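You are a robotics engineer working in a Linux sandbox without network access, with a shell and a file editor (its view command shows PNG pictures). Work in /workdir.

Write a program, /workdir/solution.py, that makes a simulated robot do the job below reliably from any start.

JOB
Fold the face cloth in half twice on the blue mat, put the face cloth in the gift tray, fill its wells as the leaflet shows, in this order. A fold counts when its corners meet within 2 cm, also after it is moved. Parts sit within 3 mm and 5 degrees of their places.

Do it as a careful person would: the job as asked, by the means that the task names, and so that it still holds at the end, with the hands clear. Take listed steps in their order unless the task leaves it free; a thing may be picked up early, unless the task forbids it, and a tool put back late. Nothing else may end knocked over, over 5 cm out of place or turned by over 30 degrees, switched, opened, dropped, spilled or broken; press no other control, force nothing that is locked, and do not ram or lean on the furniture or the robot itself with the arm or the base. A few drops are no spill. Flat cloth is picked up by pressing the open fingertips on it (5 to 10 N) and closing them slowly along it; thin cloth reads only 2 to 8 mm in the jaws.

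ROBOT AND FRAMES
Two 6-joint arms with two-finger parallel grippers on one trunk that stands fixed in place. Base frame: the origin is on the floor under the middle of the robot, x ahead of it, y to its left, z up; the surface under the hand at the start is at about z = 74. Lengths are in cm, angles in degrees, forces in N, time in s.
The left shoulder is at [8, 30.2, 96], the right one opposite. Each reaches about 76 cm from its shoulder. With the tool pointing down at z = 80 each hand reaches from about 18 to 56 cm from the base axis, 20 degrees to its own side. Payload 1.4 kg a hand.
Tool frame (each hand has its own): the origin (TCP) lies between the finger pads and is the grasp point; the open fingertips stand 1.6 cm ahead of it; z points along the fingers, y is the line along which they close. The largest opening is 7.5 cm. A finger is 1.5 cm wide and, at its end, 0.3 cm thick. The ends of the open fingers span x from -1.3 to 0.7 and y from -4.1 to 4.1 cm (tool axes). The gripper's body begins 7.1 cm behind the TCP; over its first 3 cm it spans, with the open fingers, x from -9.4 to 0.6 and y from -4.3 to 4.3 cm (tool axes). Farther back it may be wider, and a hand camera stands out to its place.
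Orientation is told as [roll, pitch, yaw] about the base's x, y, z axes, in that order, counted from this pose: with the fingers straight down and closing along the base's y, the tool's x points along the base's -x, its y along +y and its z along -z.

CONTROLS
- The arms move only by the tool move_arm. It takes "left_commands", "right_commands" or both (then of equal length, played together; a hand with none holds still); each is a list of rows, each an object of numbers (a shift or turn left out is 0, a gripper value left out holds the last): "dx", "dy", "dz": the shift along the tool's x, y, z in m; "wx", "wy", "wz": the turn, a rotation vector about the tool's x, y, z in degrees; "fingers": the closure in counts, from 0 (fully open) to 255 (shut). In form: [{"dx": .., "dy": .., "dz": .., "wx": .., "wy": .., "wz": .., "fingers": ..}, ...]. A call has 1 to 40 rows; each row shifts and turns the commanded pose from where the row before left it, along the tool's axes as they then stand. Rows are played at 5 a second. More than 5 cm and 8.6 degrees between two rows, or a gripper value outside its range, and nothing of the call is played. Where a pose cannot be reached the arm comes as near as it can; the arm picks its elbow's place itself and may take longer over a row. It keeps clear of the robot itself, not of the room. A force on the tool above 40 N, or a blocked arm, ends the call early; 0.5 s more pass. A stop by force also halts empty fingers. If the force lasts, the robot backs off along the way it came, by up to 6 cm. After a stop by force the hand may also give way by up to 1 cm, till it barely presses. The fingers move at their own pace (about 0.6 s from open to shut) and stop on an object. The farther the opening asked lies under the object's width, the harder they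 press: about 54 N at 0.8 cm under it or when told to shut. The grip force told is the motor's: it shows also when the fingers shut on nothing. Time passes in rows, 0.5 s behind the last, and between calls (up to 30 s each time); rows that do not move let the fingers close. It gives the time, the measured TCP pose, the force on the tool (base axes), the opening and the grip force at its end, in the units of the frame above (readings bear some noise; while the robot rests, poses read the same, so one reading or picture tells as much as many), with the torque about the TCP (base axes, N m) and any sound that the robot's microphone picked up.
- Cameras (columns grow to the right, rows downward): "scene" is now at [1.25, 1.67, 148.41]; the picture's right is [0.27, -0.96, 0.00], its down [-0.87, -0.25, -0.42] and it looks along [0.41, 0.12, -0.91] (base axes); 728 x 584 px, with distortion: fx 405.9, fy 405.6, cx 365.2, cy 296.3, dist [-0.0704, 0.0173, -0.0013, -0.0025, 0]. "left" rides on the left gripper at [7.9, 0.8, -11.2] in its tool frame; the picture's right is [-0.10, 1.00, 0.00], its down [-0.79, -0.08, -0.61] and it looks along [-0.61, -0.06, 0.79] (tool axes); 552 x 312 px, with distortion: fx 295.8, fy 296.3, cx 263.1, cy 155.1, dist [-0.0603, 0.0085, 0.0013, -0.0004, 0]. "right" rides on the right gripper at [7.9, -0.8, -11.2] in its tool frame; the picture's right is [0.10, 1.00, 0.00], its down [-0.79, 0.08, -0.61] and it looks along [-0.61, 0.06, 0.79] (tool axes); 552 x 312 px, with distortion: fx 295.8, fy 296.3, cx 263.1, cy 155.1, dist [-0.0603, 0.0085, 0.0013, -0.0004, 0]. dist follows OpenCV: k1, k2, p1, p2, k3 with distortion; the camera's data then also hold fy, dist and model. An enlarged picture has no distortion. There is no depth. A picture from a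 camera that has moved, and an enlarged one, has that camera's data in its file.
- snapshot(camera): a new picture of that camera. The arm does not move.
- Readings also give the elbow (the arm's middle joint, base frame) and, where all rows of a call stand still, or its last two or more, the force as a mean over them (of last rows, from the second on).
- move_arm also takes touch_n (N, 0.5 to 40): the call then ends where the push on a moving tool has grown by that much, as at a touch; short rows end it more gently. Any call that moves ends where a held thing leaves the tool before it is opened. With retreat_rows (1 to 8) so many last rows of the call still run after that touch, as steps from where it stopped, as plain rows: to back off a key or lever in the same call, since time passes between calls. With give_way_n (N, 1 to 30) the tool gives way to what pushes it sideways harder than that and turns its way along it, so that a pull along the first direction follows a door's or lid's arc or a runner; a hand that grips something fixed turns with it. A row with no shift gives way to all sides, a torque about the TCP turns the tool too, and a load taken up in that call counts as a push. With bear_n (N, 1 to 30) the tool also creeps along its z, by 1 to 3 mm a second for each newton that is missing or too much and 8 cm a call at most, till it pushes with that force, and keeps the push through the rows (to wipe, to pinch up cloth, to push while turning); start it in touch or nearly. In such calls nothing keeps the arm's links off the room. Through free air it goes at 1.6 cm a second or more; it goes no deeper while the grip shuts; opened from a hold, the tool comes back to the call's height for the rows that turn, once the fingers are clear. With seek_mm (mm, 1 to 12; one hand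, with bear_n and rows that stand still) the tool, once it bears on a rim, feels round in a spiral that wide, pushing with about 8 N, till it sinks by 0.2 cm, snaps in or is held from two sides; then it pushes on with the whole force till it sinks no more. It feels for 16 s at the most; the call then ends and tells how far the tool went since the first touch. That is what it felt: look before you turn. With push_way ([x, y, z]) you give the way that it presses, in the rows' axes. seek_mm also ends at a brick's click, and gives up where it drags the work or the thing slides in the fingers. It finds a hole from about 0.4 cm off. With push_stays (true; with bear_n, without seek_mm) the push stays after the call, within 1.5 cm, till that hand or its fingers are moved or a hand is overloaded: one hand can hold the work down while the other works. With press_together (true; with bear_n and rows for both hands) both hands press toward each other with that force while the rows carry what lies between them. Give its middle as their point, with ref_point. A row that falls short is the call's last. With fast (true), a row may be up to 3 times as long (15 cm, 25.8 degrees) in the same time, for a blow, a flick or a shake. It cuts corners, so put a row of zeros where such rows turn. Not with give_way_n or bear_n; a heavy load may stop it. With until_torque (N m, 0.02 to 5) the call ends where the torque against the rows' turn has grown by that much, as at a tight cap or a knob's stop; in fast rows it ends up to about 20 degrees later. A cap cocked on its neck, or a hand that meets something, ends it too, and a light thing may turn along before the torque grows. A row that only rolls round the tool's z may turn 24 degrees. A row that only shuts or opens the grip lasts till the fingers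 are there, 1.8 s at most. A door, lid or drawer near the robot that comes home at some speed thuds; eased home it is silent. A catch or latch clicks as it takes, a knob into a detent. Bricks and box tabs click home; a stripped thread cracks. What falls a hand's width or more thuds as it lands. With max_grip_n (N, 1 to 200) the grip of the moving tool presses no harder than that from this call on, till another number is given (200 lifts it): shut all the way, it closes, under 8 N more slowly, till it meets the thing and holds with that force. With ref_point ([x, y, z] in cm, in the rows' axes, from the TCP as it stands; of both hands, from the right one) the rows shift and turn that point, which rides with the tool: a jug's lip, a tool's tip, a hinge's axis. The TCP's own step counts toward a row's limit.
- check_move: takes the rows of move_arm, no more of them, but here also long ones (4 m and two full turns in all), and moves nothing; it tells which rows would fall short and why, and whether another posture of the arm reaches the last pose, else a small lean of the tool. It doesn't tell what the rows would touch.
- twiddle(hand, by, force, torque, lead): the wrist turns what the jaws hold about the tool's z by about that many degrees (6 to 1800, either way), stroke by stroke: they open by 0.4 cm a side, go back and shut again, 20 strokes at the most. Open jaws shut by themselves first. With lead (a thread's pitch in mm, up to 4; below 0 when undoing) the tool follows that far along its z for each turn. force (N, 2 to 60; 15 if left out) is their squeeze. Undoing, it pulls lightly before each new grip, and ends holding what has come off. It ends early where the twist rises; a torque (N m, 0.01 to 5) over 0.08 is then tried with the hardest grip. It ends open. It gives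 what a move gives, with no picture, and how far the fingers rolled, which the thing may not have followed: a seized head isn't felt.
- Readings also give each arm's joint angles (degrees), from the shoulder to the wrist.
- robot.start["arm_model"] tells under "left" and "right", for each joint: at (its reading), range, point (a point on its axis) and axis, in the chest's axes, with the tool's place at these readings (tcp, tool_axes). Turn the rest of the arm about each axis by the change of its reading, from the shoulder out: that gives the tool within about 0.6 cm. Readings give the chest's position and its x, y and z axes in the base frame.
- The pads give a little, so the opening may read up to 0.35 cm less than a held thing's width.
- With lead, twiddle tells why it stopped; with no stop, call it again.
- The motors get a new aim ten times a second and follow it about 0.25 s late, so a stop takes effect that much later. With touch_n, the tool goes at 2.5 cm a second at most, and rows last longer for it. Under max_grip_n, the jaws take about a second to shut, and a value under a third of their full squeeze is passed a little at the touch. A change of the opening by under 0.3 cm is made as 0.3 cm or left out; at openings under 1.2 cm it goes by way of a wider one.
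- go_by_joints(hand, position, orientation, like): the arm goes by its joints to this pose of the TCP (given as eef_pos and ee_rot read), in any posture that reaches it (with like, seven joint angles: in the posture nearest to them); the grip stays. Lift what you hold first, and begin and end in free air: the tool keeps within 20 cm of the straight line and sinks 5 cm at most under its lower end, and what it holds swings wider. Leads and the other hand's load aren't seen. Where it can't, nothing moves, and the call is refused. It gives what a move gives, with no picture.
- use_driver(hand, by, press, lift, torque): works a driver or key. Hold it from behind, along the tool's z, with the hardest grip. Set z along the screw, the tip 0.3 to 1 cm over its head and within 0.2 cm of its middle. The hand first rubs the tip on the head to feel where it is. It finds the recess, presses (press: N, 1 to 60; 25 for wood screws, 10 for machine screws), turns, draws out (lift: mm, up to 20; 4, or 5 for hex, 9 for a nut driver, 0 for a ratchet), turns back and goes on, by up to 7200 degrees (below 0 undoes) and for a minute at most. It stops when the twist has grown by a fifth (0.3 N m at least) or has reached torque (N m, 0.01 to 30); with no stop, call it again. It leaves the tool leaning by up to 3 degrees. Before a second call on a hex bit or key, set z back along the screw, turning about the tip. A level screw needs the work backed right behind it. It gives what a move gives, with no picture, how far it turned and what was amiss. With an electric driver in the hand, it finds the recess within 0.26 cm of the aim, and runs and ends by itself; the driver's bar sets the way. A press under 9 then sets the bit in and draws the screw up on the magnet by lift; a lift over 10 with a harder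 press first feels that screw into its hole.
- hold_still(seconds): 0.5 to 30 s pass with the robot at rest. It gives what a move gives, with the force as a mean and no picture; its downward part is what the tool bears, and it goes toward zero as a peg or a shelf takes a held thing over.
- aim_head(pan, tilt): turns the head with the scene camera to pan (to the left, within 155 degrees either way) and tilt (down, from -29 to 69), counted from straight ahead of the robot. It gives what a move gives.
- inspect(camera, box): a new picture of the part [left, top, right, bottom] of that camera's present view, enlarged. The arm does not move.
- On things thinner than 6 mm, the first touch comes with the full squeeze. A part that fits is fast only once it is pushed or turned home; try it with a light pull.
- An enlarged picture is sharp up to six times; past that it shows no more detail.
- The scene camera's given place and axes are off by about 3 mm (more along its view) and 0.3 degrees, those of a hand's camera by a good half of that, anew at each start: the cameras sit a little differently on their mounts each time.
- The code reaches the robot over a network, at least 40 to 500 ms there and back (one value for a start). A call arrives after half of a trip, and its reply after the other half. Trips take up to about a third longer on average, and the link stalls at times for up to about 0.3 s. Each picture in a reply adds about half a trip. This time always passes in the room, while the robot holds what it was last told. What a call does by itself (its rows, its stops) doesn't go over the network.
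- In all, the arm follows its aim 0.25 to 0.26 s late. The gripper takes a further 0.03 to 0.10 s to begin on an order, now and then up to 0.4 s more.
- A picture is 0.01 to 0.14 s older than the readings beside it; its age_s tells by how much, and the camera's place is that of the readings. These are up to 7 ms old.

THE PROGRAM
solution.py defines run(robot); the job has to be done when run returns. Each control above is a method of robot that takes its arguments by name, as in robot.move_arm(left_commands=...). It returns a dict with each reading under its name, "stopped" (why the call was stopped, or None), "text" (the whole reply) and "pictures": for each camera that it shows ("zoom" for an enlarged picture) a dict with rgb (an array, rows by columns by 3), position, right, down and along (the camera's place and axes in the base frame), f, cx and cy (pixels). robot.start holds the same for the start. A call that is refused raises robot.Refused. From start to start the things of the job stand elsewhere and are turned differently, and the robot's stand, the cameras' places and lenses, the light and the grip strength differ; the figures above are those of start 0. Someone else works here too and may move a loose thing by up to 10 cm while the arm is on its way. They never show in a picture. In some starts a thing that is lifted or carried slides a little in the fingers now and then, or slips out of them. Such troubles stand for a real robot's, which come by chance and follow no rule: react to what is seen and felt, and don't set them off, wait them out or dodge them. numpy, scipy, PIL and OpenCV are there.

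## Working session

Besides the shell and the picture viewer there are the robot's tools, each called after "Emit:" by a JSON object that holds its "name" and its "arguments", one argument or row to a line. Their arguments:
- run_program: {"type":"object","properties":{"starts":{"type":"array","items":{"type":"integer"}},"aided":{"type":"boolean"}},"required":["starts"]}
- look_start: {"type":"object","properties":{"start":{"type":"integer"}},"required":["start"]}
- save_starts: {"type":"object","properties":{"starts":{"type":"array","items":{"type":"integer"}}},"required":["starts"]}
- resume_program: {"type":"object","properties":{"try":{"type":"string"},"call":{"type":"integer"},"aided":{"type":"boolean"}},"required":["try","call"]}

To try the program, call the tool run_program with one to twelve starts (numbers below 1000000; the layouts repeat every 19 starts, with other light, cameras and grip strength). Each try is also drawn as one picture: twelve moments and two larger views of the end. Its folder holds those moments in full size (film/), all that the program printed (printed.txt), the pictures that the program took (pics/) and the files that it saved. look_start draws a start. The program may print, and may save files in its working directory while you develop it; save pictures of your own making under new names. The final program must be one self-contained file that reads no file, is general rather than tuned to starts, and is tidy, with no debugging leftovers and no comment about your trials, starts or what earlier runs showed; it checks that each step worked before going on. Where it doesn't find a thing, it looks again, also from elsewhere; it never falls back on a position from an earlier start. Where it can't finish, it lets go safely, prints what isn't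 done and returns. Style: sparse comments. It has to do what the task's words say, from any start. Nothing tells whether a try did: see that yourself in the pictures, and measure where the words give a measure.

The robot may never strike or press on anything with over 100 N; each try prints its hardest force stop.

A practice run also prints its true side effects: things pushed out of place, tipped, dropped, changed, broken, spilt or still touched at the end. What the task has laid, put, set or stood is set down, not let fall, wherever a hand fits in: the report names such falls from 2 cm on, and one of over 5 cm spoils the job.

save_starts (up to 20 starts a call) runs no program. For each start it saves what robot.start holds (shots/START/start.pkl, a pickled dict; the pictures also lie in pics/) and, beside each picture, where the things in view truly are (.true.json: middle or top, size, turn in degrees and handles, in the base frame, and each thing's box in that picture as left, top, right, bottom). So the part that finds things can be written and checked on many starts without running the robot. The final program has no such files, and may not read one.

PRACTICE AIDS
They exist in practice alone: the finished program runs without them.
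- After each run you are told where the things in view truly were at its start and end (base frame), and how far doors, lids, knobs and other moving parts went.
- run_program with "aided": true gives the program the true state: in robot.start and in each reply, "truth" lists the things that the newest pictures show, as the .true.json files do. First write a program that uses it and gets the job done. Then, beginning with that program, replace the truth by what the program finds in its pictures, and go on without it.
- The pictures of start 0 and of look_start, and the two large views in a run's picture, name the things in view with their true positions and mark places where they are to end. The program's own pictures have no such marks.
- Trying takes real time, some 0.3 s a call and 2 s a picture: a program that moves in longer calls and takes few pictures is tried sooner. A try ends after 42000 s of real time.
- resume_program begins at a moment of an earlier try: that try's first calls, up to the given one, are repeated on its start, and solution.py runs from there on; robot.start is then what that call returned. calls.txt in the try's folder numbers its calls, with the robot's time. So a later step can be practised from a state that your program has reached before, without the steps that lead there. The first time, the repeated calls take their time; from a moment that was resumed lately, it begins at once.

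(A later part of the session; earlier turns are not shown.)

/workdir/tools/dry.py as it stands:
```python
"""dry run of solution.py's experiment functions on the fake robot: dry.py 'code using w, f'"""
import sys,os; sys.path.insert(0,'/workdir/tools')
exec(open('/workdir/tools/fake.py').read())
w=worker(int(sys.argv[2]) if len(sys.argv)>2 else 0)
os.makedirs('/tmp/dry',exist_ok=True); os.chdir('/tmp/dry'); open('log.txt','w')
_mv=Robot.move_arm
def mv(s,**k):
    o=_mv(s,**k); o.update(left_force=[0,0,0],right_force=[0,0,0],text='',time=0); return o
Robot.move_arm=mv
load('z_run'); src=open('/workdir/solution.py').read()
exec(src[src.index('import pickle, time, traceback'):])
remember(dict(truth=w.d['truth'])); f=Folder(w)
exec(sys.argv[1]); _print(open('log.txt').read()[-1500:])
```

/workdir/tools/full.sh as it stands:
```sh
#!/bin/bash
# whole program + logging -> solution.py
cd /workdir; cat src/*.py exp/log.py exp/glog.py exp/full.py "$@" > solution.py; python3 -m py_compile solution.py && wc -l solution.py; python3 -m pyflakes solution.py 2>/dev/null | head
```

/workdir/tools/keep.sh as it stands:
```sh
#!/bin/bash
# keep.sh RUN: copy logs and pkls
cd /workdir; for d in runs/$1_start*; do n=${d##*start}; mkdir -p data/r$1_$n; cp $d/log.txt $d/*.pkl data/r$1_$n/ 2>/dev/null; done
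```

```bash
cd /workdir && tools/full.sh exp/e14.py; python3 tools/dry.py "$(cat tools/dry1.txt)" 0 2>&1 | tail -8
```

```text
2512 solution.py
   0/  13 ## knock 5.8 1(6.1 36.6 0.3) 2(9.6 21.9 0.3) 3(20.9 42.2 0.4) 0(13.5 43.2 0.4) max 9.9 t79.8
   0/  13 > back_off
   0/  13    1r  r[ 34.1 -13.8  81. ] e[0 0 0] Fz0 o0.40 
   0/  13    1r  r[ 34.1 -13.8  81. ] e[0 0 0] Fz0 o4.00 
   0/  13    3r  r[ 34.1 -13.8  86. ] e[0 0 0] Fz0 o4.00 
   0/  13    18r  r[ 25.7 -43.8  98. ] e[0 0 0] Fz0 o4.00 
   0/  13 == to_tray [[46.9,34.5,74.4],[40.1,27.3,74.3],[44.8,13.0,74.3],[54.4,34.1,74.4]] o0.34 t79.8 1 1-0(-7.4 -6.6) 3-0(7.4 -1.0) max 9.9
```

Emit:
{"name": "run_program", "arguments": {
  "starts": [171,173,175,176,177,179,181,183,184,186,187,189],
  "aided": true
}}

```text
start 171: the program ran to its end; ended at 267 s after 163 calls; force stops 0; side effects: none; picture: runs/033_start171/film.png
truly, at the start (base frame, cm): face cloth middle [45.6, 27.1, 76.1], its own corners [[46.9, 34.5, 74.4], [40.1, 27.3, 74.3], [44.8, 13.0, 74.3], [54.4, 34.1, 74.4]], 34% lying open; blue mat top [57.2, 22.0, 74.0], turned 90.0 degrees; gift tray top [37.0, -9.7, 74.5], turned 95.0 degrees; gift tray middle [43.5, -9.1, 75.4], turned -85.0 degrees; bath oil bottle middle [40.7, 49.9, 78.7], turned -36.0 degrees; balm tin middle [43.1, 42.6, 75.4], turned 86.0 degrees; bath fizzer middle [44.4, 63.6, 76.5], turned 33.0 degrees; lilac soap middle [51.5, 64.0, 77.2], turned -8.0 degrees; nail brush middle [48.8, 44.1, 76.2], turned -83.0 degrees; goods board middle [40.9, 57.4, 74.4], turned -93.0 degrees
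truly, at the end (base frame, cm): face cloth middle [34.5, -12.8, 75.7], its own corners [[28.6, -19.1, 76.5], [28.7, -19.6, 74.8], [28.7, -19.6, 75.3], [28.6, -19.6, 76.0]], 24% lying open; blue mat top [57.2, 22.0, 74.0], turned 90.0 degrees; gift tray top [37.0, -9.7, 74.5], turned 95.0 degrees; gift tray middle [43.5, -9.1, 75.4], turned -85.0 degrees; bath oil bottle middle [40.7, 49.9, 78.7], turned -36.0 degrees; balm tin middle [43.1, 42.6, 75.4], turned 86.0 degrees; bath fizzer middle [44.4, 63.6, 76.5], turned 33.0 degrees; lilac soap middle [51.5, 64.0, 77.2], turned -8.0 degrees; nail brush middle [48.8, 44.1, 76.2], turned -83.0 degrees; teal t-shirt middle [42.2, -79.0, 76.2], its own corners (two of the hem, then the upper outer ends) [[37.1, -81.3, 74.3], [42.6, -78.4, 74.2], [45.4, -85.2, 74.1], [37.8, -67.5, 74.1]], the middle of its top edge [46.7, -75.5, 74.2], 22% lying open

start 173: the program ran to its end; ended at 311 s after 174 calls; force stops 0; side effects: none; picture: runs/033_start173/film.png
truly, at the start (base frame, cm): face cloth middle [37.6, 26.1, 76.2], its own corners [[39.1, 33.0, 74.3], [32.2, 25.8, 74.3], [38.3, 12.5, 74.8], [45.4, 33.9, 74.4]], 33% lying open; blue mat top [52.2, 32.0, 74.0], turned 90.0 degrees; gift tray top [26.8, 0.9, 74.5], turned 96.0 degrees; gift tray middle [33.3, 1.6, 75.4], turned -84.0 degrees; bath oil bottle middle [38.3, 64.3, 78.7], turned 126.0 degrees; balm tin middle [34.3, 51.0, 75.4], turned 40.0 degrees; bath fizzer middle [30.9, 69.9, 76.5], turned 87.0 degrees; lilac soap middle [42.8, 74.5, 77.2], turned -133.0 degrees; nail brush middle [28.9, 59.2, 76.6], turned 22.0 degrees; goods board middle [33.5, 64.6, 74.4], turned -85.0 degrees
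truly, at the end (base frame, cm): face cloth middle [23.8, -2.3, 75.9], its own corners [[18.5, -8.1, 76.2], [18.4, -7.4, 74.8], [19.4, -9.1, 75.0], [18.6, -8.9, 75.3]], 23% lying open; blue mat top [52.2, 32.0, 74.0], turned 90.0 degrees; gift tray top [26.8, 0.9, 74.5], turned 96.0 degrees; gift tray middle [33.3, 1.6, 75.4], turned -84.0 degrees; bath oil bottle middle [38.3, 64.3, 78.7], turned 126.0 degrees; balm tin middle [34.3, 51.0, 75.4], turned 40.0 degrees; bath fizzer middle [30.9, 69.9, 76.5], turned 87.0 degrees; lilac soap middle [42.8, 74.5, 77.2], turned -133.0 degrees; nail brush middle [24.4, 64.3, 76.6], turned 25.0 degrees; teal t-shirt middle [37.2, -69.0, 76.2], its own corners (two of the hem, then the upper outer ends) [[32.1, -71.3, 74.3], [37.6, -68.4, 74.2], [40.4, -75.2, 74.1], [32.8, -57.5, 74.1]], the middle of its top edge [41.7, -65.5, 74.2], 22% lying open

start 175: the program ran to its end; ended at 301 s after 166 calls; force stops 0; side effects: none; picture: runs/033_start175/film.png
truly, at the start (base frame, cm): face cloth middle [38.9, 7.5, 76.0], its own corners [[41.4, 14.5, 74.3], [33.5, 8.8, 74.3], [36.0, -6.6, 74.3], [49.2, 13.2, 74.4]], 35% lying open; blue mat top [52.2, 12.0, 74.0], turned 90.0 degrees; gift tray top [28.5, -18.9, 74.5], turned 98.0 degrees; gift tray middle [35.0, -18.0, 75.4], turned -82.0 degrees; bath oil bottle middle [27.8, 30.5, 77.8], turned 175.0 degrees; balm tin middle [36.3, 29.6, 75.4], turned -171.0 degrees; bath fizzer middle [40.6, 51.4, 76.5], turned -91.0 degrees; lilac soap middle [27.6, 53.6, 77.2], turned -163.0 degrees; nail brush middle [34.5, 36.7, 76.6], turned 157.0 degrees; goods board middle [35.8, 45.3, 74.4], turned -90.0 degrees; gift set leaflet middle [72.3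, 12.0, 87.3], turned -108.0 degrees
truly, at the end (base frame, cm): face cloth middle [25.9, -22.3, 75.8], its own corners [[20.1, -28.8, 77.3], [20.6, -28.8, 74.8], [21.4, -29.3, 75.3], [20.7, -29.2, 75.4]], 24% lying open; blue mat top [52.2, 12.0, 74.0], turned 90.0 degrees; gift tray top [28.5, -18.9, 74.5], turned 98.0 degrees; gift tray middle [35.0, -18.0, 75.4], turned -82.0 degrees; bath oil bottle middle [27.8, 30.5, 77.8], turned 175.0 degrees; balm tin middle [36.3, 29.6, 75.4], turned -171.0 degrees; bath fizzer middle [40.6, 51.4, 76.5], turned -91.0 degrees; lilac soap middle [27.6, 53.6, 77.2], turned -163.0 degrees; nail brush middle [34.5, 36.7, 76.6], turned 157.0 degrees

start 176: the program ran to its end; ended at 300 s after 178 calls; force stops 0; side effects: none; picture: runs/033_start176/film.png
truly, at the start (base frame, cm): face cloth middle [34.0, 16.1, 76.2], its own corners [[36.6, 23.2, 74.4], [28.7, 16.7, 74.3], [31.8, 3.0, 76.2], [44.1, 21.4, 74.4]], 34% lying open; blue mat top [52.2, 22.0, 74.0], turned 90.0 degrees; gift tray top [32.3, -7.3, 74.5], turned 86.0 degrees; gift tray middle [38.8, -7.8, 75.4], turned -94.0 degrees; bath oil bottle middle [24.4, 37.4, 77.8], turned -69.0 degrees; balm tin middle [37.2, 38.8, 75.4], turned -76.0 degrees; bath fizzer middle [20.2, 68.6, 76.1], turned -158.0 degrees; lilac soap middle [41.7, 60.8, 77.2], turned -74.0 degrees; nail brush middle [43.8, 47.4, 76.6], turned 7.0 degrees; goods board middle [33.8, 57.7, 74.4], turned -98.0 degrees
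truly, at the end (base frame, cm): face cloth middle [29.0, -10.0, 75.9], its own corners [[22.5, -15.0, 76.1], [24.8, -15.7, 74.8], [22.7, -15.9, 74.8], [22.8, -15.9, 75.6]], 24% lying open; blue mat top [52.2, 22.0, 74.0], turned 90.0 degrees; gift tray top [32.3, -7.3, 74.5], turned 86.0 degrees; gift tray middle [38.8, -7.8, 75.4], turned -94.0 degrees; bath oil bottle middle [24.4, 37.4, 77.8], turned -69.0 degrees; balm tin middle [37.2, 38.8, 75.4], turned -76.0 degrees; bath fizzer middle [20.2, 68.6, 76.1], turned -158.0 degrees; lilac soap middle [41.7, 60.8, 77.2], turned -74.0 degrees; nail brush middle [43.8, 47.4, 76.6], turned 7.0 degrees; teal t-shirt middle [37.2, -79.0, 76.2], its own corners (two of the hem, then the upper outer ends) [[32.2, -81.3, 74.3], [37.6, -78.4, 74.2], [40.5, -85.2, 74.1], [32.8, -67.5, 74.1]], the middle of its top edge [41.8, -75.5, 74.2], 22% lying open

start 177: the program ran to its end; ended at 309 s after 172 calls; force stops 0; side effects: none; picture: runs/033_start177/film.png
truly, at the start (base frame, cm): face cloth middle [38.9, 13.5, 76.2], its own corners [[39.0, 21.3, 74.7], [33.6, 13.0, 74.3], [41.7, -0.3, 74.3], [46.5, 21.3, 74.5]], 33% lying open; blue mat top [52.2, 12.0, 74.0], turned 90.0 degrees; gift tray top [30.9, -19.9, 74.5], turned 79.0 degrees; gift tray middle [37.2, -21.2, 75.4], turned -101.0 degrees; bath oil bottle middle [32.7, 29.2, 77.8], turned 142.0 degrees; balm tin middle [43.3, 27.7, 75.4], turned -120.0 degrees; bath fizzer middle [25.2, 49.8, 76.5], turned -57.0 degrees; lilac soap middle [39.6, 53.9, 77.2], turned -158.0 degrees; nail brush middle [43.2, 45.7, 76.6], turned 8.0 degrees; goods board middle [37.8, 46.6, 74.4], turned -83.0 degrees
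truly, at the end (base frame, cm): face cloth middle [27.6, -22.2, 75.8], its own corners [[19.8, -26.0, 77.1], [20.6, -26.8, 74.8], [21.3, -27.5, 75.1], [20.5, -27.3, 75.6]], 25% lying open; blue mat top [52.2, 12.0, 74.0], turned 90.0 degrees; gift tray top [30.9, -19.9, 74.5], turned 79.0 degrees; gift tray middle [37.2, -21.2, 75.4], turned -101.0 degrees; bath oil bottle middle [32.7, 29.2, 77.8], turned 142.0 degrees; balm tin middle [43.3, 27.7, 75.4], turned -120.0 degrees; bath fizzer middle [25.2, 49.8, 76.5], turned -57.0 degrees; lilac soap middle [39.6, 53.9, 77.2], turned -158.0 degrees; nail brush middle [43.2, 45.7, 76.6], turned 8.0 degrees

start 179: the program ran to its end; ended at 333 s after 173 calls; force stops 0; side effects: none; picture: runs/033_start179/film.png
truly, at the start (base frame, cm): face cloth middle [34.2, 9.8, 76.2], its own corners [[36.8, 16.9, 74.8], [28.9, 10.5, 74.3], [31.7, -4.2, 74.3], [43.5, 15.4, 74.4]], 33% lying open; blue mat top [52.2, 12.0, 74.0], turned 90.0 degrees; gift tray top [32.2, -21.6, 74.5], turned 91.0 degrees; gift tray middle [38.7, -21.5, 75.4], turned -89.0 degrees; bath oil bottle middle [42.5, 29.4, 77.8], turned 71.0 degrees; balm tin middle [32.7, 27.6, 75.4], turned 137.0 degrees; bath fizzer middle [20.2, 55.8, 76.2], turned -132.0 degrees; lilac soap middle [43.5, 55.9, 77.0], turned -76.0 degrees; nail brush middle [24.9, 33.7, 76.3], turned -118.0 degrees; goods board middle [34.2, 45.4, 74.4], turned -91.0 degrees
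truly, at the end (base frame, cm): face cloth middle [29.4, -24.7, 75.7], its own corners [[23.1, -30.6, 76.9], [23.5, -31.0, 74.8], [24.5, -31.0, 75.3], [23.9, -31.0, 75.8]], 25% lying open; blue mat top [52.2, 12.0, 74.0], turned 90.0 degrees; gift tray top [32.2, -21.6, 74.5], turned 91.0 degrees; gift tray middle [38.7, -21.5, 75.4], turned -89.0 degrees; bath oil bottle middle [42.5, 29.4, 77.8], turned 71.0 degrees; balm tin middle [32.7, 27.6, 75.4], turned 137.0 degrees; bath fizzer middle [20.2, 55.8, 76.2], turned -132.0 degrees; lilac soap middle [43.5, 55.9, 77.0], turned -76.0 degrees; nail brush middle [24.9, 33.7, 76.3], turned -118.0 degrees

start 181: the program ran to its end; ended at 261 s after 159 calls; force stops 0; side effects: none; picture: runs/033_start181/film.png
truly, at the start (base frame, cm): face cloth middle [41.5, 27.1, 76.3], its own corners [[46.2, 32.1, 74.3], [37.1, 29.1, 74.3], [36.1, 14.2, 74.3], [51.7, 30.0, 74.4]], 31% lying open; blue mat top [62.2, 27.0, 74.0], turned 90.0 degrees; gift tray top [40.9, -1.0, 74.5], turned 73.0 degrees; gift tray middle [47.1, -3.0, 75.4], turned -107.0 degrees; bath oil bottle middle [43.0, 58.2, 78.7], turned -131.0 degrees; balm tin middle [35.7, 51.4, 76.3], turned -60.0 degrees; bath fizzer middle [42.0, 64.5, 76.5], turned 114.0 degrees; lilac soap middle [49.2, 65.7, 77.2], turned 178.0 degrees; nail brush middle [44.5, 48.4, 76.4], turned 105.0 degrees; goods board middle [43.5, 59.6, 74.4], turned -91.0 degrees
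truly, at the end (base frame, cm): face cloth middle [36.9, -2.6, 75.9], its own corners [[29.7, -5.8, 76.3], [29.9, -5.1, 74.8], [29.9, -7.2, 75.2], [29.4, -6.8, 75.4]], 24% lying open; blue mat top [62.2, 27.0, 74.0], turned 90.0 degrees; gift tray top [40.9, -1.0, 74.5], turned 73.0 degrees; gift tray middle [47.1, -3.0, 75.4], turned -107.0 degrees; bath oil bottle middle [43.0, 58.2, 78.7], turned -131.0 degrees; balm tin middle [35.7, 51.4, 76.3], turned -60.0 degrees; bath fizzer middle [42.0, 64.5, 76.5], turned 114.0 degrees; lilac soap middle [49.2, 65.7, 77.2], turned 178.0 degrees; nail brush middle [44.5, 48.4, 76.4], turned 105.0 degrees; teal t-shirt middle [47.2, -74.0, 76.2], its own corners (two of the hem, then the upper outer ends) [[42.2, -76.3, 74.3], [47.6, -73.4, 74.2], [50.5, -80.2, 74.1], [42.8, -62.5, 74.1]], the middle of its top edge [51.7, -70.5, 74.2], 22% lying open

start 183: the program ran to its end; ended at 397 s after 208 calls; force stops 0; side effects: none; picture: runs/033_start183/film.png
truly, at the start (base frame, cm): face cloth middle [40.4, 30.4, 76.3], its own corners [[40.1, 38.1, 74.3], [35.7, 29.2, 74.3], [44.3, 16.9, 74.3], [46.4, 39.0, 74.5]], 31% lying open; blue mat top [62.2, 32.0, 74.0], turned 90.0 degrees; gift tray top [36.2, 0.3, 74.5], turned 95.0 degrees; gift tray middle [42.7, 0.8, 75.4], turned -85.0 degrees; bath oil bottle middle [53.3, 60.9, 78.7], turned 32.0 degrees; balm tin middle [53.8, 47.2, 75.4], turned -156.0 degrees; bath fizzer middle [31.9, 69.5, 76.1], turned -31.0 degrees; lilac soap middle [45.7, 70.8, 77.2], turned 24.0 degrees; nail brush middle [40.9, 48.1, 75.7], turned -12.0 degrees; goods board middle [47.0, 66.5, 74.4], turned -83.0 degrees
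truly, at the end (base frame, cm): face cloth middle [33.3, -2.5, 75.8], its own corners [[27.6, -8.1, 76.5], [27.6, -8.2, 74.8], [27.9, -9.3, 75.2], [27.8, -9.6, 75.8]], 25% lying open; blue mat top [62.2, 32.0, 74.0], turned 90.0 degrees; gift tray top [36.2, 0.3, 74.5], turned 95.0 degrees; gift tray middle [42.7, 0.8, 75.4], turned -85.0 degrees; bath oil bottle middle [53.3, 60.9, 78.7], turned 32.0 degrees; balm tin middle [53.8, 47.2, 75.4], turned -156.0 degrees; bath fizzer middle [31.9, 69.5, 76.1], turned -31.0 degrees; lilac soap middle [45.7, 70.8, 77.2], turned 24.0 degrees; nail brush middle [40.9, 48.1, 75.7], turned -12.0 degrees; teal t-shirt middle [47.2, -69.0, 76.2], its own corners (two of the hem, then the upper outer ends) [[42.1, -71.3, 74.3], [47.6, -68.4, 74.2], [50.4, -75.2, 74.1], [42.8, -57.5, 74.1]], the middle of its top edge [51.7, -65.5, 74.2], 22% lying open

start 184: the program ran to its end; ended at 292 s after 178 calls; force stops 0; side effects: none; picture: runs/033_start184/film.png
truly, at the start (base frame, cm): face cloth middle [38.1, 2.6, 76.1], its own corners [[40.6, 9.6, 74.6], [32.6, 3.9, 74.3], [35.4, -9.6, 77.2], [47.4, 8.6, 74.4]], 33% lying open; blue mat top [52.2, 12.0, 74.0], turned 90.0 degrees; gift tray top [28.7, -19.6, 74.5], turned 88.0 degrees; gift tray middle [35.2, -19.8, 75.4], turned -92.0 degrees; bath oil bottle middle [29.7, 30.3, 75.6], turned -3.0 degrees; balm tin middle [32.9, 27.0, 75.4], turned -143.0 degrees; bath fizzer middle [44.7, 52.5, 76.5], turned 172.0 degrees; nail brush middle [42.6, 45.2, 76.6], turned 162.0 degrees; goods board middle [33.0, 45.3, 74.4], turned -94.0 degrees
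truly, at the end (base frame, cm): face cloth middle [26.0, -22.4, 75.7], its own corners [[19.2, -27.8, 75.8], [20.3, -28.6, 74.8], [21.2, -28.7, 75.2], [19.7, -28.6, 75.8]], 26% lying open; blue mat top [52.2, 12.0, 74.0], turned 90.0 degrees; gift tray top [28.7, -19.6, 74.5], turned 88.0 degrees; gift tray middle [35.2, -19.8, 75.4], turned -92.0 degrees; bath oil bottle middle [29.7, 30.3, 75.6], turned -3.0 degrees; balm tin middle [32.9, 27.0, 75.4], turned -143.0 degrees; bath fizzer middle [44.7, 52.5, 76.5], turned 172.0 degrees; lilac soap middle [15.5, 55.6, 75.2], turned -86.0 degrees; nail brush middle [38.2, 47.9, 76.6], turned 161.0 degrees

start 186: the program ran to its end; ended at 327 s after 172 calls; force stops 0; side effects: none; picture: runs/033_start186/film.png
truly, at the start (base frame, cm): face cloth middle [32.1, 27.2, 76.2], its own corners [[36.8, 32.5, 74.6], [27.0, 29.7, 74.3], [26.6, 14.2, 74.3], [42.4, 30.4, 74.4]], 33% lying open; blue mat top [52.2, 27.0, 74.0], turned 90.0 degrees; gift tray top [30.3, -6.2, 74.5], turned 88.0 degrees; gift tray middle [36.8, -6.4, 75.4], turned -92.0 degrees; bath oil bottle middle [43.2, 43.4, 77.8], turned 32.0 degrees; balm tin middle [24.0, 53.2, 76.3], turned -88.0 degrees; bath fizzer middle [26.1, 66.4, 76.5], turned 53.0 degrees; lilac soap middle [45.5, 62.4, 77.2], turned 78.0 degrees; nail brush middle [38.9, 51.6, 76.6], turned -37.0 degrees; goods board middle [32.9, 58.5, 74.4], turned -88.0 degrees
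truly, at the end (base frame, cm): face cloth middle [27.2, -8.9, 75.8], its own corners [[20.8, -13.5, 75.7], [21.2, -14.6, 74.8], [21.8, -15.1, 75.2], [20.7, -14.9, 75.0]], 24% lying open; blue mat top [52.2, 27.0, 74.0], turned 90.0 degrees; gift tray top [30.3, -6.2, 74.5], turned 88.0 degrees; gift tray middle [36.8, -6.4, 75.4], turned -92.0 degrees; bath oil bottle middle [43.2, 43.4, 77.8], turned 32.0 degrees; balm tin middle [24.0, 53.2, 76.3], turned -88.0 degrees; bath fizzer middle [26.1, 66.4, 76.5], turned 53.0 degrees; lilac soap middle [45.5, 62.4, 77.2], turned 78.0 degrees; nail brush middle [38.9, 51.6, 76.6], turned -37.0 degrees; teal t-shirt middle [37.2, -74.0, 76.2], its own corners (two of the hem, then the upper outer ends) [[32.2, -76.3, 74.3], [37.6, -73.4, 74.2], [40.5, -80.2, 74.1], [32.8, -62.5, 74.1]], the middle of its top edge [41.7, -70.5, 74.2], 22% lying open

start 187: the program ran to its end; ended at 253 s after 139 calls; force stops 0; side effects: none; picture: runs/033_start187/film.png
truly, at the start (base frame, cm): face cloth middle [34.6, 18.7, 76.3], its own corners [[35.7, 26.1, 74.6], [29.8, 18.2, 74.3], [36.5, 4.6, 74.3], [41.9, 26.3, 74.4]], 31% lying open; blue mat top [52.2, 17.0, 74.0], turned 90.0 degrees; gift tray top [26.8, -15.3, 74.5], turned 94.0 degrees; gift tray middle [33.3, -14.8, 75.4], turned -86.0 degrees; bath oil bottle middle [36.0, 32.5, 77.8], turned -102.0 degrees; balm tin middle [28.3, 32.9, 75.4], turned -1.0 degrees; bath fizzer middle [18.6, 51.9, 76.5], turned 138.0 degrees; lilac soap middle [26.0, 55.2, 77.2], turned 159.0 degrees; nail brush middle [43.2, 37.1, 76.3], turned -54.0 degrees; goods board middle [31.5, 48.8, 74.4], turned -90.0 degrees
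truly, at the end (base frame, cm): face cloth middle [28.1, -14.5, 75.7], its own corners [[32.2, -6.9, 74.8], [32.8, -6.6, 76.5], [33.7, -6.3, 75.5], [33.2, -7.0, 75.1]], 27% lying open; blue mat top [52.2, 17.0, 74.0], turned 90.0 degrees; gift tray top [26.8, -15.3, 74.5], turned 94.0 degrees; gift tray middle [33.3, -14.8, 75.4], turned -86.0 degrees; bath oil bottle middle [36.0, 32.5, 77.8], turned -102.0 degrees; balm tin middle [28.3, 32.9, 75.4], turned -1.0 degrees; bath fizzer middle [18.6, 51.9, 76.5], turned 138.0 degrees; lilac soap middle [26.0, 55.2, 77.2], turned 159.0 degrees; nail brush middle [43.2, 37.1, 76.3], turned -54.0 degrees

start 189: the program ran to its end; ended at 265 s after 156 calls; force stops 0; side effects: none; picture: runs/033_start189/film.png
truly, at the start (base frame, cm): face cloth middle [42.5, 12.3, 76.4], its own corners [[42.9, 20.1, 74.4], [38.2, 11.6, 74.3], [45.6, -1.2, 74.3], [49.3, 20.3, 74.4]], 31% lying open; blue mat top [52.2, 17.0, 74.0], turned 90.0 degrees; gift tray top [29.3, -10.7, 74.5], turned 77.0 degrees; gift tray middle [35.6, -12.1, 75.4], turned -103.0 degrees; bath oil bottle middle [40.2, 32.9, 77.8], turned -117.0 degrees; balm tin middle [43.2, 39.1, 75.9], turned 92.0 degrees; bath fizzer middle [18.3, 55.4, 76.1], turned 65.0 degrees; lilac soap middle [47.5, 58.2, 77.0], turned -136.0 degrees; nail brush middle [36.6, 49.2, 76.6], turned 7.0 degrees; goods board middle [33.0, 50.0, 74.4], turned -90.0 degrees
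truly, at the end (base frame, cm): face cloth middle [25.6, -12.7, 75.8], its own corners [[18.5, -16.4, 76.1], [18.4, -17.4, 74.8], [19.1, -17.8, 75.3], [18.3, -17.5, 75.3]], 25% lying open; blue mat top [52.2, 17.0, 74.0], turned 90.0 degrees; gift tray top [29.3, -10.7, 74.5], turned 77.0 degrees; gift tray middle [35.6, -12.1, 75.4], turned -103.0 degrees; bath oil bottle middle [40.2, 32.9, 77.8], turned -117.0 degrees; balm tin middle [43.2, 39.1, 75.9], turned 92.0 degrees; bath fizzer middle [18.3, 55.4, 76.1], turned 65.0 degrees; lilac soap middle [47.5, 58.2, 77.0], turned -136.0 degrees; nail brush middle [36.6, 49.2, 76.6], turned 7.0 degrees
```

```bash
cd /workdir; tools/keep.sh 033; grep "##\|== fold\|put_back\|onto_end\|< corner_leads\|PRINT Try" data/r033_*/log.txt | sed 's#data/r033_##; s#/log.txt:##; s#/ *[0-9]* # #; s/\[\[.*\]\] o/o/' | cut -c1-170
```

```text
171 130 < corner_leads [ 1.6 -0.3]
171 135 < corner_leads [ 1.5 -0.1]
171 141 < corner_leads [ 0.5 -0. ]
171 153 == fold_once o0.51 t76.0 1 2-1(0.7 -0.5) 3-0(-0.4 -0.9) max 1.0
171 177     onto_end -0.45
171 191 == fold_twice o0.26 t77.2 1 1-0(-0.5 -0.7) 2-1(0.2 -0.4) 3-0(-0.4 -0.6) 3-2(-0.0 0.5) max 1.2
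171 233 ## laid 1(-7.7 -6.5 0.8) 2(-7.8 -6.7 1.5) 3(-7.7 -6.4 2.2) 0(-7.7 -5.7 2.7) max 1.0 t78.1
171 240 ## knock 3.8 1(-9.0 -9.2 0.8) 2(-9.1 -9.3 1.4) 3(-9.1 -9.2 2.1) 0(-9.2 -8.7 2.7) max 0.6 t77.8
171 245 ## knock 4.8 1(-9.1 -9.3 0.8) 2(-9.1 -9.3 1.4) 3(-9.1 -9.2 2.0) 0(-9.2 -8.7 2.6) max 0.6 t77.8
171 251 ## knock 5.8 1(-9.1 -9.3 0.8) 2(-9.1 -9.3 1.3) 3(-9.2 -9.3 2.0) 0(-9.1 -8.8 2.5) max 0.5 t77.8
173 171 < corner_leads [ 0.9 -0.5]
173 184 == fold_once o0.52 t75.7 1 2-1(1.1 -1.2) 3-0(-0.6 -1.1) max 1.6
173 218     onto_end -0.06
173 232 == fold_twice o0.27 t77.3 1 1-0(-0.9 0.3) 2-1(1.0 -1.1) 3-0(-0.7 -1.1) 3-2(-0.8 -0.2) max 1.5
173 277 ## laid 1(-7.5 -5.6 0.8) 2(-6.5 -7.0 1.2) 3(-7.4 -6.7 1.6) 0(-7.3 -5.9 2.8) max 1.7 t78.1
173 284 ## knock 3.8 1(-9.3 -7.3 0.8) 2(-8.5 -9.1 1.0) 3(-9.3 -8.9 1.3) 0(-9.3 -8.1 2.2) max 2.0 t78.2
173 289 ## knock 4.8 1(-9.3 -7.3 0.8) 2(-8.5 -9.1 1.0) 3(-9.3 -8.9 1.3) 0(-9.3 -8.1 2.2) max 2.0 t78.3
173 295 ## knock 5.8 1(-9.3 -7.3 0.8) 2(-8.5 -9.1 1.0) 3(-9.3 -8.9 1.3) 0(-9.3 -8.1 2.2) max 2.0 t78.2
175 172 < corner_leads [ 1.  -0.1]
175 182 == fold_once o0.52 t75.9 1 2-1(0.5 -0.8) 3-0(-0.8 -0.9) max 1.2
175 213     onto_end 0.09
175 229 == fold_twice o0.27 t77.2 1 1-0(-0.6 0.3) 2-1(0.2 -0.9) 3-0(-0.9 -0.9) 3-2(-0.5 -0.3) max 1.3
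175 271 ## laid 1(-7.4 -6.2 0.8) 2(-6.8 -7.1 1.4) 3(-7.9 -6.9 1.8) 0(-7.6 -5.7 3.0) max 1.6 t77.5
175 279 ## knock 3.8 1(-9.3 -8.7 0.8) 2(-8.5 -9.3 1.3) 3(-9.2 -9.1 1.4) 0(-9.7 -8.6 3.3) max 1.3 t77.6
175 284 ## knock 4.8 1(-9.3 -8.7 0.8) 2(-8.5 -9.3 1.3) 3(-9.2 -9.1 1.4) 0(-9.8 -8.6 3.4) max 1.4 t77.6
175 289 ## knock 5.8 1(-9.3 -8.7 0.8) 2(-8.5 -9.3 1.3) 3(-9.2 -9.1 1.4) 0(-9.8 -8.6 3.3) max 1.4 t77.6
176 167 < corner_leads [ 1.4 -0.6]
176 174 < corner_leads [ 1.  -0.1]
176 186 == fold_once o0.53 t75.8 1 2-1(0.2 -1.1) 3-0(-0.2 -1.0) max 1.1
176 211     onto_end -0.33
176 226 == fold_twice o0.28 t77.1 1 1-0(-0.7 -0.1) 2-1(0.0 -0.9) 3-0(-0.2 -1.4) 3-2(0.5 -0.4) max 1.4
176 268 ## laid 1(-5.4 -5.5 0.8) 2(-7.1 -5.5 0.8) 3(-7.2 -6.1 1.6) 0(-7.2 -5.1 3.0) max 2.0 t78.1
176 275 ## knock 3.8 1(-6.9 -8.8 0.8) 2(-8.9 -9.2 0.8) 3(-8.8 -9.2 1.6) 0(-9.3 -8.4 2.1) max 2.4 t77.8
176 280 ## knock 4.8 1(-6.9 -8.8 0.8) 2(-8.9 -9.2 0.8) 3(-8.8 -9.2 1.6) 0(-9.3 -8.4 2.1) max 2.4 t77.9
176 285 ## knock 5.8 1(-6.9 -8.8 0.8) 2(-9.0 -9.2 0.8) 3(-8.9 -9.2 1.6) 0(-9.3 -8.3 2.1) max 2.4 t77.9
177 145 < corner_leads [0.9 0.3]
177 154 < corner_leads [ 0.5 -0.2]
177 166 == fold_once o0.51 t75.8 1 2-1(0.4 -0.7) 3-0(-0.4 -0.4) max 0.8
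177 190 > put_back
177 211     onto_end -0.19
177 230 == fold_twice o0.27 t77.5 1 1-0(-0.3 -0.4) 2-1(0.0 -0.7) 3-0(-0.7 -1.7) 3-2(-0.4 -0.6) max 1.8
177 275 ## laid 1(-6.3 -5.8 0.8) 2(-5.6 -6.8 1.2) 3(-6.6 -6.8 1.6) 0(-6.6 -5.3 2.7) max 1.8 t77.8
177 283 ## knock 3.8 1(-8.7 -8.6 0.8) 2(-7.9 -9.2 1.1) 3(-8.7 -9.2 1.7) 0(-9.5 -8.0 3.2) max 2.0 t77.7
177 290 ## knock 4.8 1(-8.7 -8.7 0.8) 2(-7.9 -9.2 1.1) 3(-8.7 -9.2 1.6) 0(-9.6 -8.0 3.2) max 2.1 t77.7
177 295 ## knock 5.8 1(-8.7 -8.7 0.8) 2(-7.9 -9.2 1.1) 3(-8.7 -9.2 1.6) 0(-9.7 -8.0 3.1) max 2.1 t77.7
179 185 < corner_leads [ 1.4 -0.1]
179 191 < corner_leads [ 0.5 -0. ]
179 203 == fold_once o0.53 t75.9 1 2-1(0.8 -0.9) 3-0(-0.4 -0.9) max 1.2
179 233     onto_end -0.06
179 251 == fold_twice o0.28 t77.3 1 1-0(-0.7 0.3) 2-1(0.5 -0.9) 3-0(-0.4 -1.2) 3-2(-0.2 -0.6) max 1.5
179 297 ## laid 1(-6.9 -6.4 0.8) 2(-6.3 -7.2 1.4) 3(-7.2 -7.1 1.9) 0(-7.1 -5.8 2.6) max 1.6 t77.6
179 305 ## knock 3.8 1(-8.9 -9.2 0.8) 2(-7.8 -9.3 1.4) 3(-8.5 -9.2 1.9) 0(-9.3 -8.7 3.0) max 1.6 t77.5
179 312 ## knock 4.8 1(-8.9 -9.2 0.8) 2(-7.8 -9.3 1.3) 3(-8.5 -9.2 1.8) 0(-9.3 -8.7 3.0) max 1.6 t77.6
179 318 ## knock 5.8 1(-8.9 -9.2 0.8) 2(-7.9 -9.3 1.3) 3(-8.5 -9.2 1.8) 0(-9.3 -8.8 2.9) max 1.5 t77.5
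181 126 < corner_leads [ 1.4 -0.5]
181 132 < corner_leads [0.9 0.2]
181 145 == fold_once o0.52 t75.8 1 2-1(1.3 -1.0) 3-0(0.0 -0.9) max 1.6
181 173     onto_end 0.02
181 186 == fold_twice o0.27 t77.2 1 1-0(-0.4 0.3) 2-1(1.0 -1.0) 3-0(-0.1 -1.2) 3-2(-0.7 -0.4) max 1.5
181 228 ## laid 1(-7.5 -5.3 0.9) 2(-6.4 -6.6 1.2) 3(-7.2 -6.5 1.6) 0(-7.3 -5.4 2.8) max 1.7 t78.1
181 234 ## knock 3.8 1(-9.3 -7.0 0.9) 2(-8.7 -9.0 1.2) 3(-9.3 -8.9 1.3) 0(-9.3 -7.8 2.3) max 2.1 t78.1
181 240 ## knock 4.8 1(-9.3 -7.1 0.9) 2(-8.7 -9.1 1.2) 3(-9.3 -8.9 1.4) 0(-9.3 -7.8 2.3) max 2.1 t78.3
181 245 ## knock 5.8 1(-9.3 -7.1 0.8) 2(-8.7 -9.1 1.2) 3(-9.3 -8.9 1.4) 0(-9.3 -7.8 2.3) max 2.1 t78.4
183 229 < corner_leads [-0.8 -0.2]
183 236 < corner_leads [-1.   0.1]
183 242 < corner_leads [-0.7 -0.1]
183 254 == fold_once o0.52 t75.8 1 2-1(0.9 -1.0) 3-0(-0.1 -1.1) max 1.4
183 275 > put_back
183 300     onto_end -0.57
183 314 == fold_twice o0.27 t77.2 1 1-0(-0.6 -0.1) 2-1(0.8 -1.1) 3-0(-0.0 -1.5) 3-2(-0.2 -0.4) max 1.6
183 361 ## laid 1(-7.6 -5.8 0.8) 2(-7.0 -6.4 1.3) 3(-7.0 -6.6 1.9) 0(-7.4 -5.3 2.8) max 1.4 t77.7
183 368 ## knock 3.8 1(-9.3 -7.7 0.8) 2(-9.1 -8.8 1.3) 3(-9.2 -9.0 1.9) 0(-9.3 -7.6 2.5) max 1.4 t78.0
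183 374 ## knock 4.8 1(-9.3 -7.7 0.8) 2(-9.1 -8.8 1.2) 3(-9.2 -9.1 1.9) 0(-9.3 -7.6 2.5) max 1.5 t78.1
183 379 ## knock 5.8 1(-9.3 -7.7 0.8) 2(-9.1 -8.8 1.2) 3(-9.2 -9.1 1.8) 0(-9.3 -7.6 2.5) max 1.5 t78.2
184 164 < corner_leads [ 1.1 -1.2]
184 170 < corner_leads [ 1.  -0.4]
184 181 == fold_once o0.52 t75.7 1 2-1(1.0 -0.6) 3-0(-0.6 -0.9) max 1.2
184 211     onto_end -0.17
184 227 == fold_twice o0.27 t77.2 1 1-0(-0.5 -0.4) 2-1(0.8 -0.6) 3-0(-0.5 -1.1) 3-2(-0.9 -0.1) max 1.3
184 265 ## laid 1(-6.5 -6.7 0.8) 2(-5.9 -7.2 1.3) 3(-7.4 -6.8 2.0) 0(-7.4 -5.6 2.4) max 2.3 t77.7
184 272 ## knock 3.8 1(-8.1 -9.3 0.8) 2(-7.2 -9.3 1.3) 3(-8.7 -9.3 1.9) 0(-9.3 -8.4 1.9) max 2.2 t77.5
184 277 ## knock 4.8 1(-8.1 -9.3 0.8) 2(-7.2 -9.3 1.3) 3(-8.7 -9.3 1.8) 0(-9.3 -8.5 1.8) max 2.2 t77.6
184 282 ## knock 5.8 1(-8.1 -9.3 0.8) 2(-7.2 -9.3 1.2) 3(-8.7 -9.3 1.8) 0(-9.3 -8.5 1.8) max 2.2 t77.6
186 178 < corner_leads [1.2 0.3]
186 184 < corner_leads [ 0.6 -0. ]
186 197 == fold_once o0.53 t75.7 1 2-1(0.6 -0.8) 3-0(0.0 -0.5) max 1.0
186 229     onto_end -0.48
186 243 == fold_twice o0.27 t77.0 1 1-0(-0.2 -0.3) 2-1(0.3 -0.7) 3-0(-0.3 -1.3) 3-2(-0.4 -0.3) max 1.3
186 290 ## laid 1(-6.7 -6.0 0.8) 2(-6.4 -6.5 1.2) 3(-7.6 -6.2 1.6) 0(-7.6 -4.9 2.2) max 2.0 t78.0
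186 298 ## knock 3.8 1(-8.8 -8.8 0.8) 2(-8.2 -9.2 1.2) 3(-9.3 -9.1 1.0) 0(-9.2 -7.7 1.7) max 1.9 t77.6
186 304 ## knock 4.8 1(-8.8 -8.8 0.8) 2(-8.2 -9.2 1.2) 3(-9.3 -9.1 1.0) 0(-9.2 -7.7 1.7) max 1.9 t77.7
186 310 ## knock 5.8 1(-8.8 -8.8 0.8) 2(-8.2 -9.2 1.2) 3(-9.3 -9.1 1.0) 0(-9.2 -7.7 1.7) max 1.9 t77.8
187 129 < corner_leads [-0.3  0.4]
187 140 == fold_once o0.53 t75.9 -1 2-1(-0.8 1.1) 3-0(1.1 1.2) max 1.6
187 172     onto_end 0.41
187 185 == fold_twice o0.28 t77.8 -1 1-0(1.0 1.1) 2-1(-0.7 0.4) 3-0(1.1 1.0) 3-2(0.8 -0.5) max 1.5
187 234 ## laid 1(-8.2 6.6 2.5) 2(-8.4 7.6 1.5) 3(-7.7 7.0 1.1) 0(-7.9 6.0 0.8) max 1.6 t77.6
189 132 < corner_leads [1.3 0.2]
189 138 < corner_leads [0.9 0. ]
189 151 == fold_once o0.53 t76.0 1 2-1(0.7 -0.5) 3-0(-0.3 -0.9) max 0.9
189 176     onto_end -0.42
189 191 == fold_twice o0.27 t77.1 1 1-0(-0.0 -0.3) 2-1(0.1 -0.5) 3-0(-0.3 -1.0) 3-2(-0.4 -0.2) max 1.0
189 235 ## laid 1(-7.0 -6.6 0.8) 2(-6.7 -7.2 1.3) 3(-7.8 -6.9 1.7) 0(-7.8 -5.8 2.5) max 1.7 t77.5
189 242 ## knock 3.8 1(-9.0 -9.1 0.8) 2(-8.3 -9.3 1.3) 3(-9.1 -9.2 1.3) 0(-9.2 -8.1 2.1) max 1.5 t77.9
189 247 ## knock 4.8 1(-9.0 -9.1 0.8) 2(-8.3 -9.3 1.3) 3(-9.1 -9.2 1.3) 0(-9.2 -8.1 2.1) max 1.5 t77.9
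189 252 ## knock 5.8 1(-9.0 -9.1 0.8) 2(-8.3 -9.3 1.3) 3(-9.1 -9.2 1.3) 0(-9.2 -8.1 2.1) max 1.5 t77.9
```

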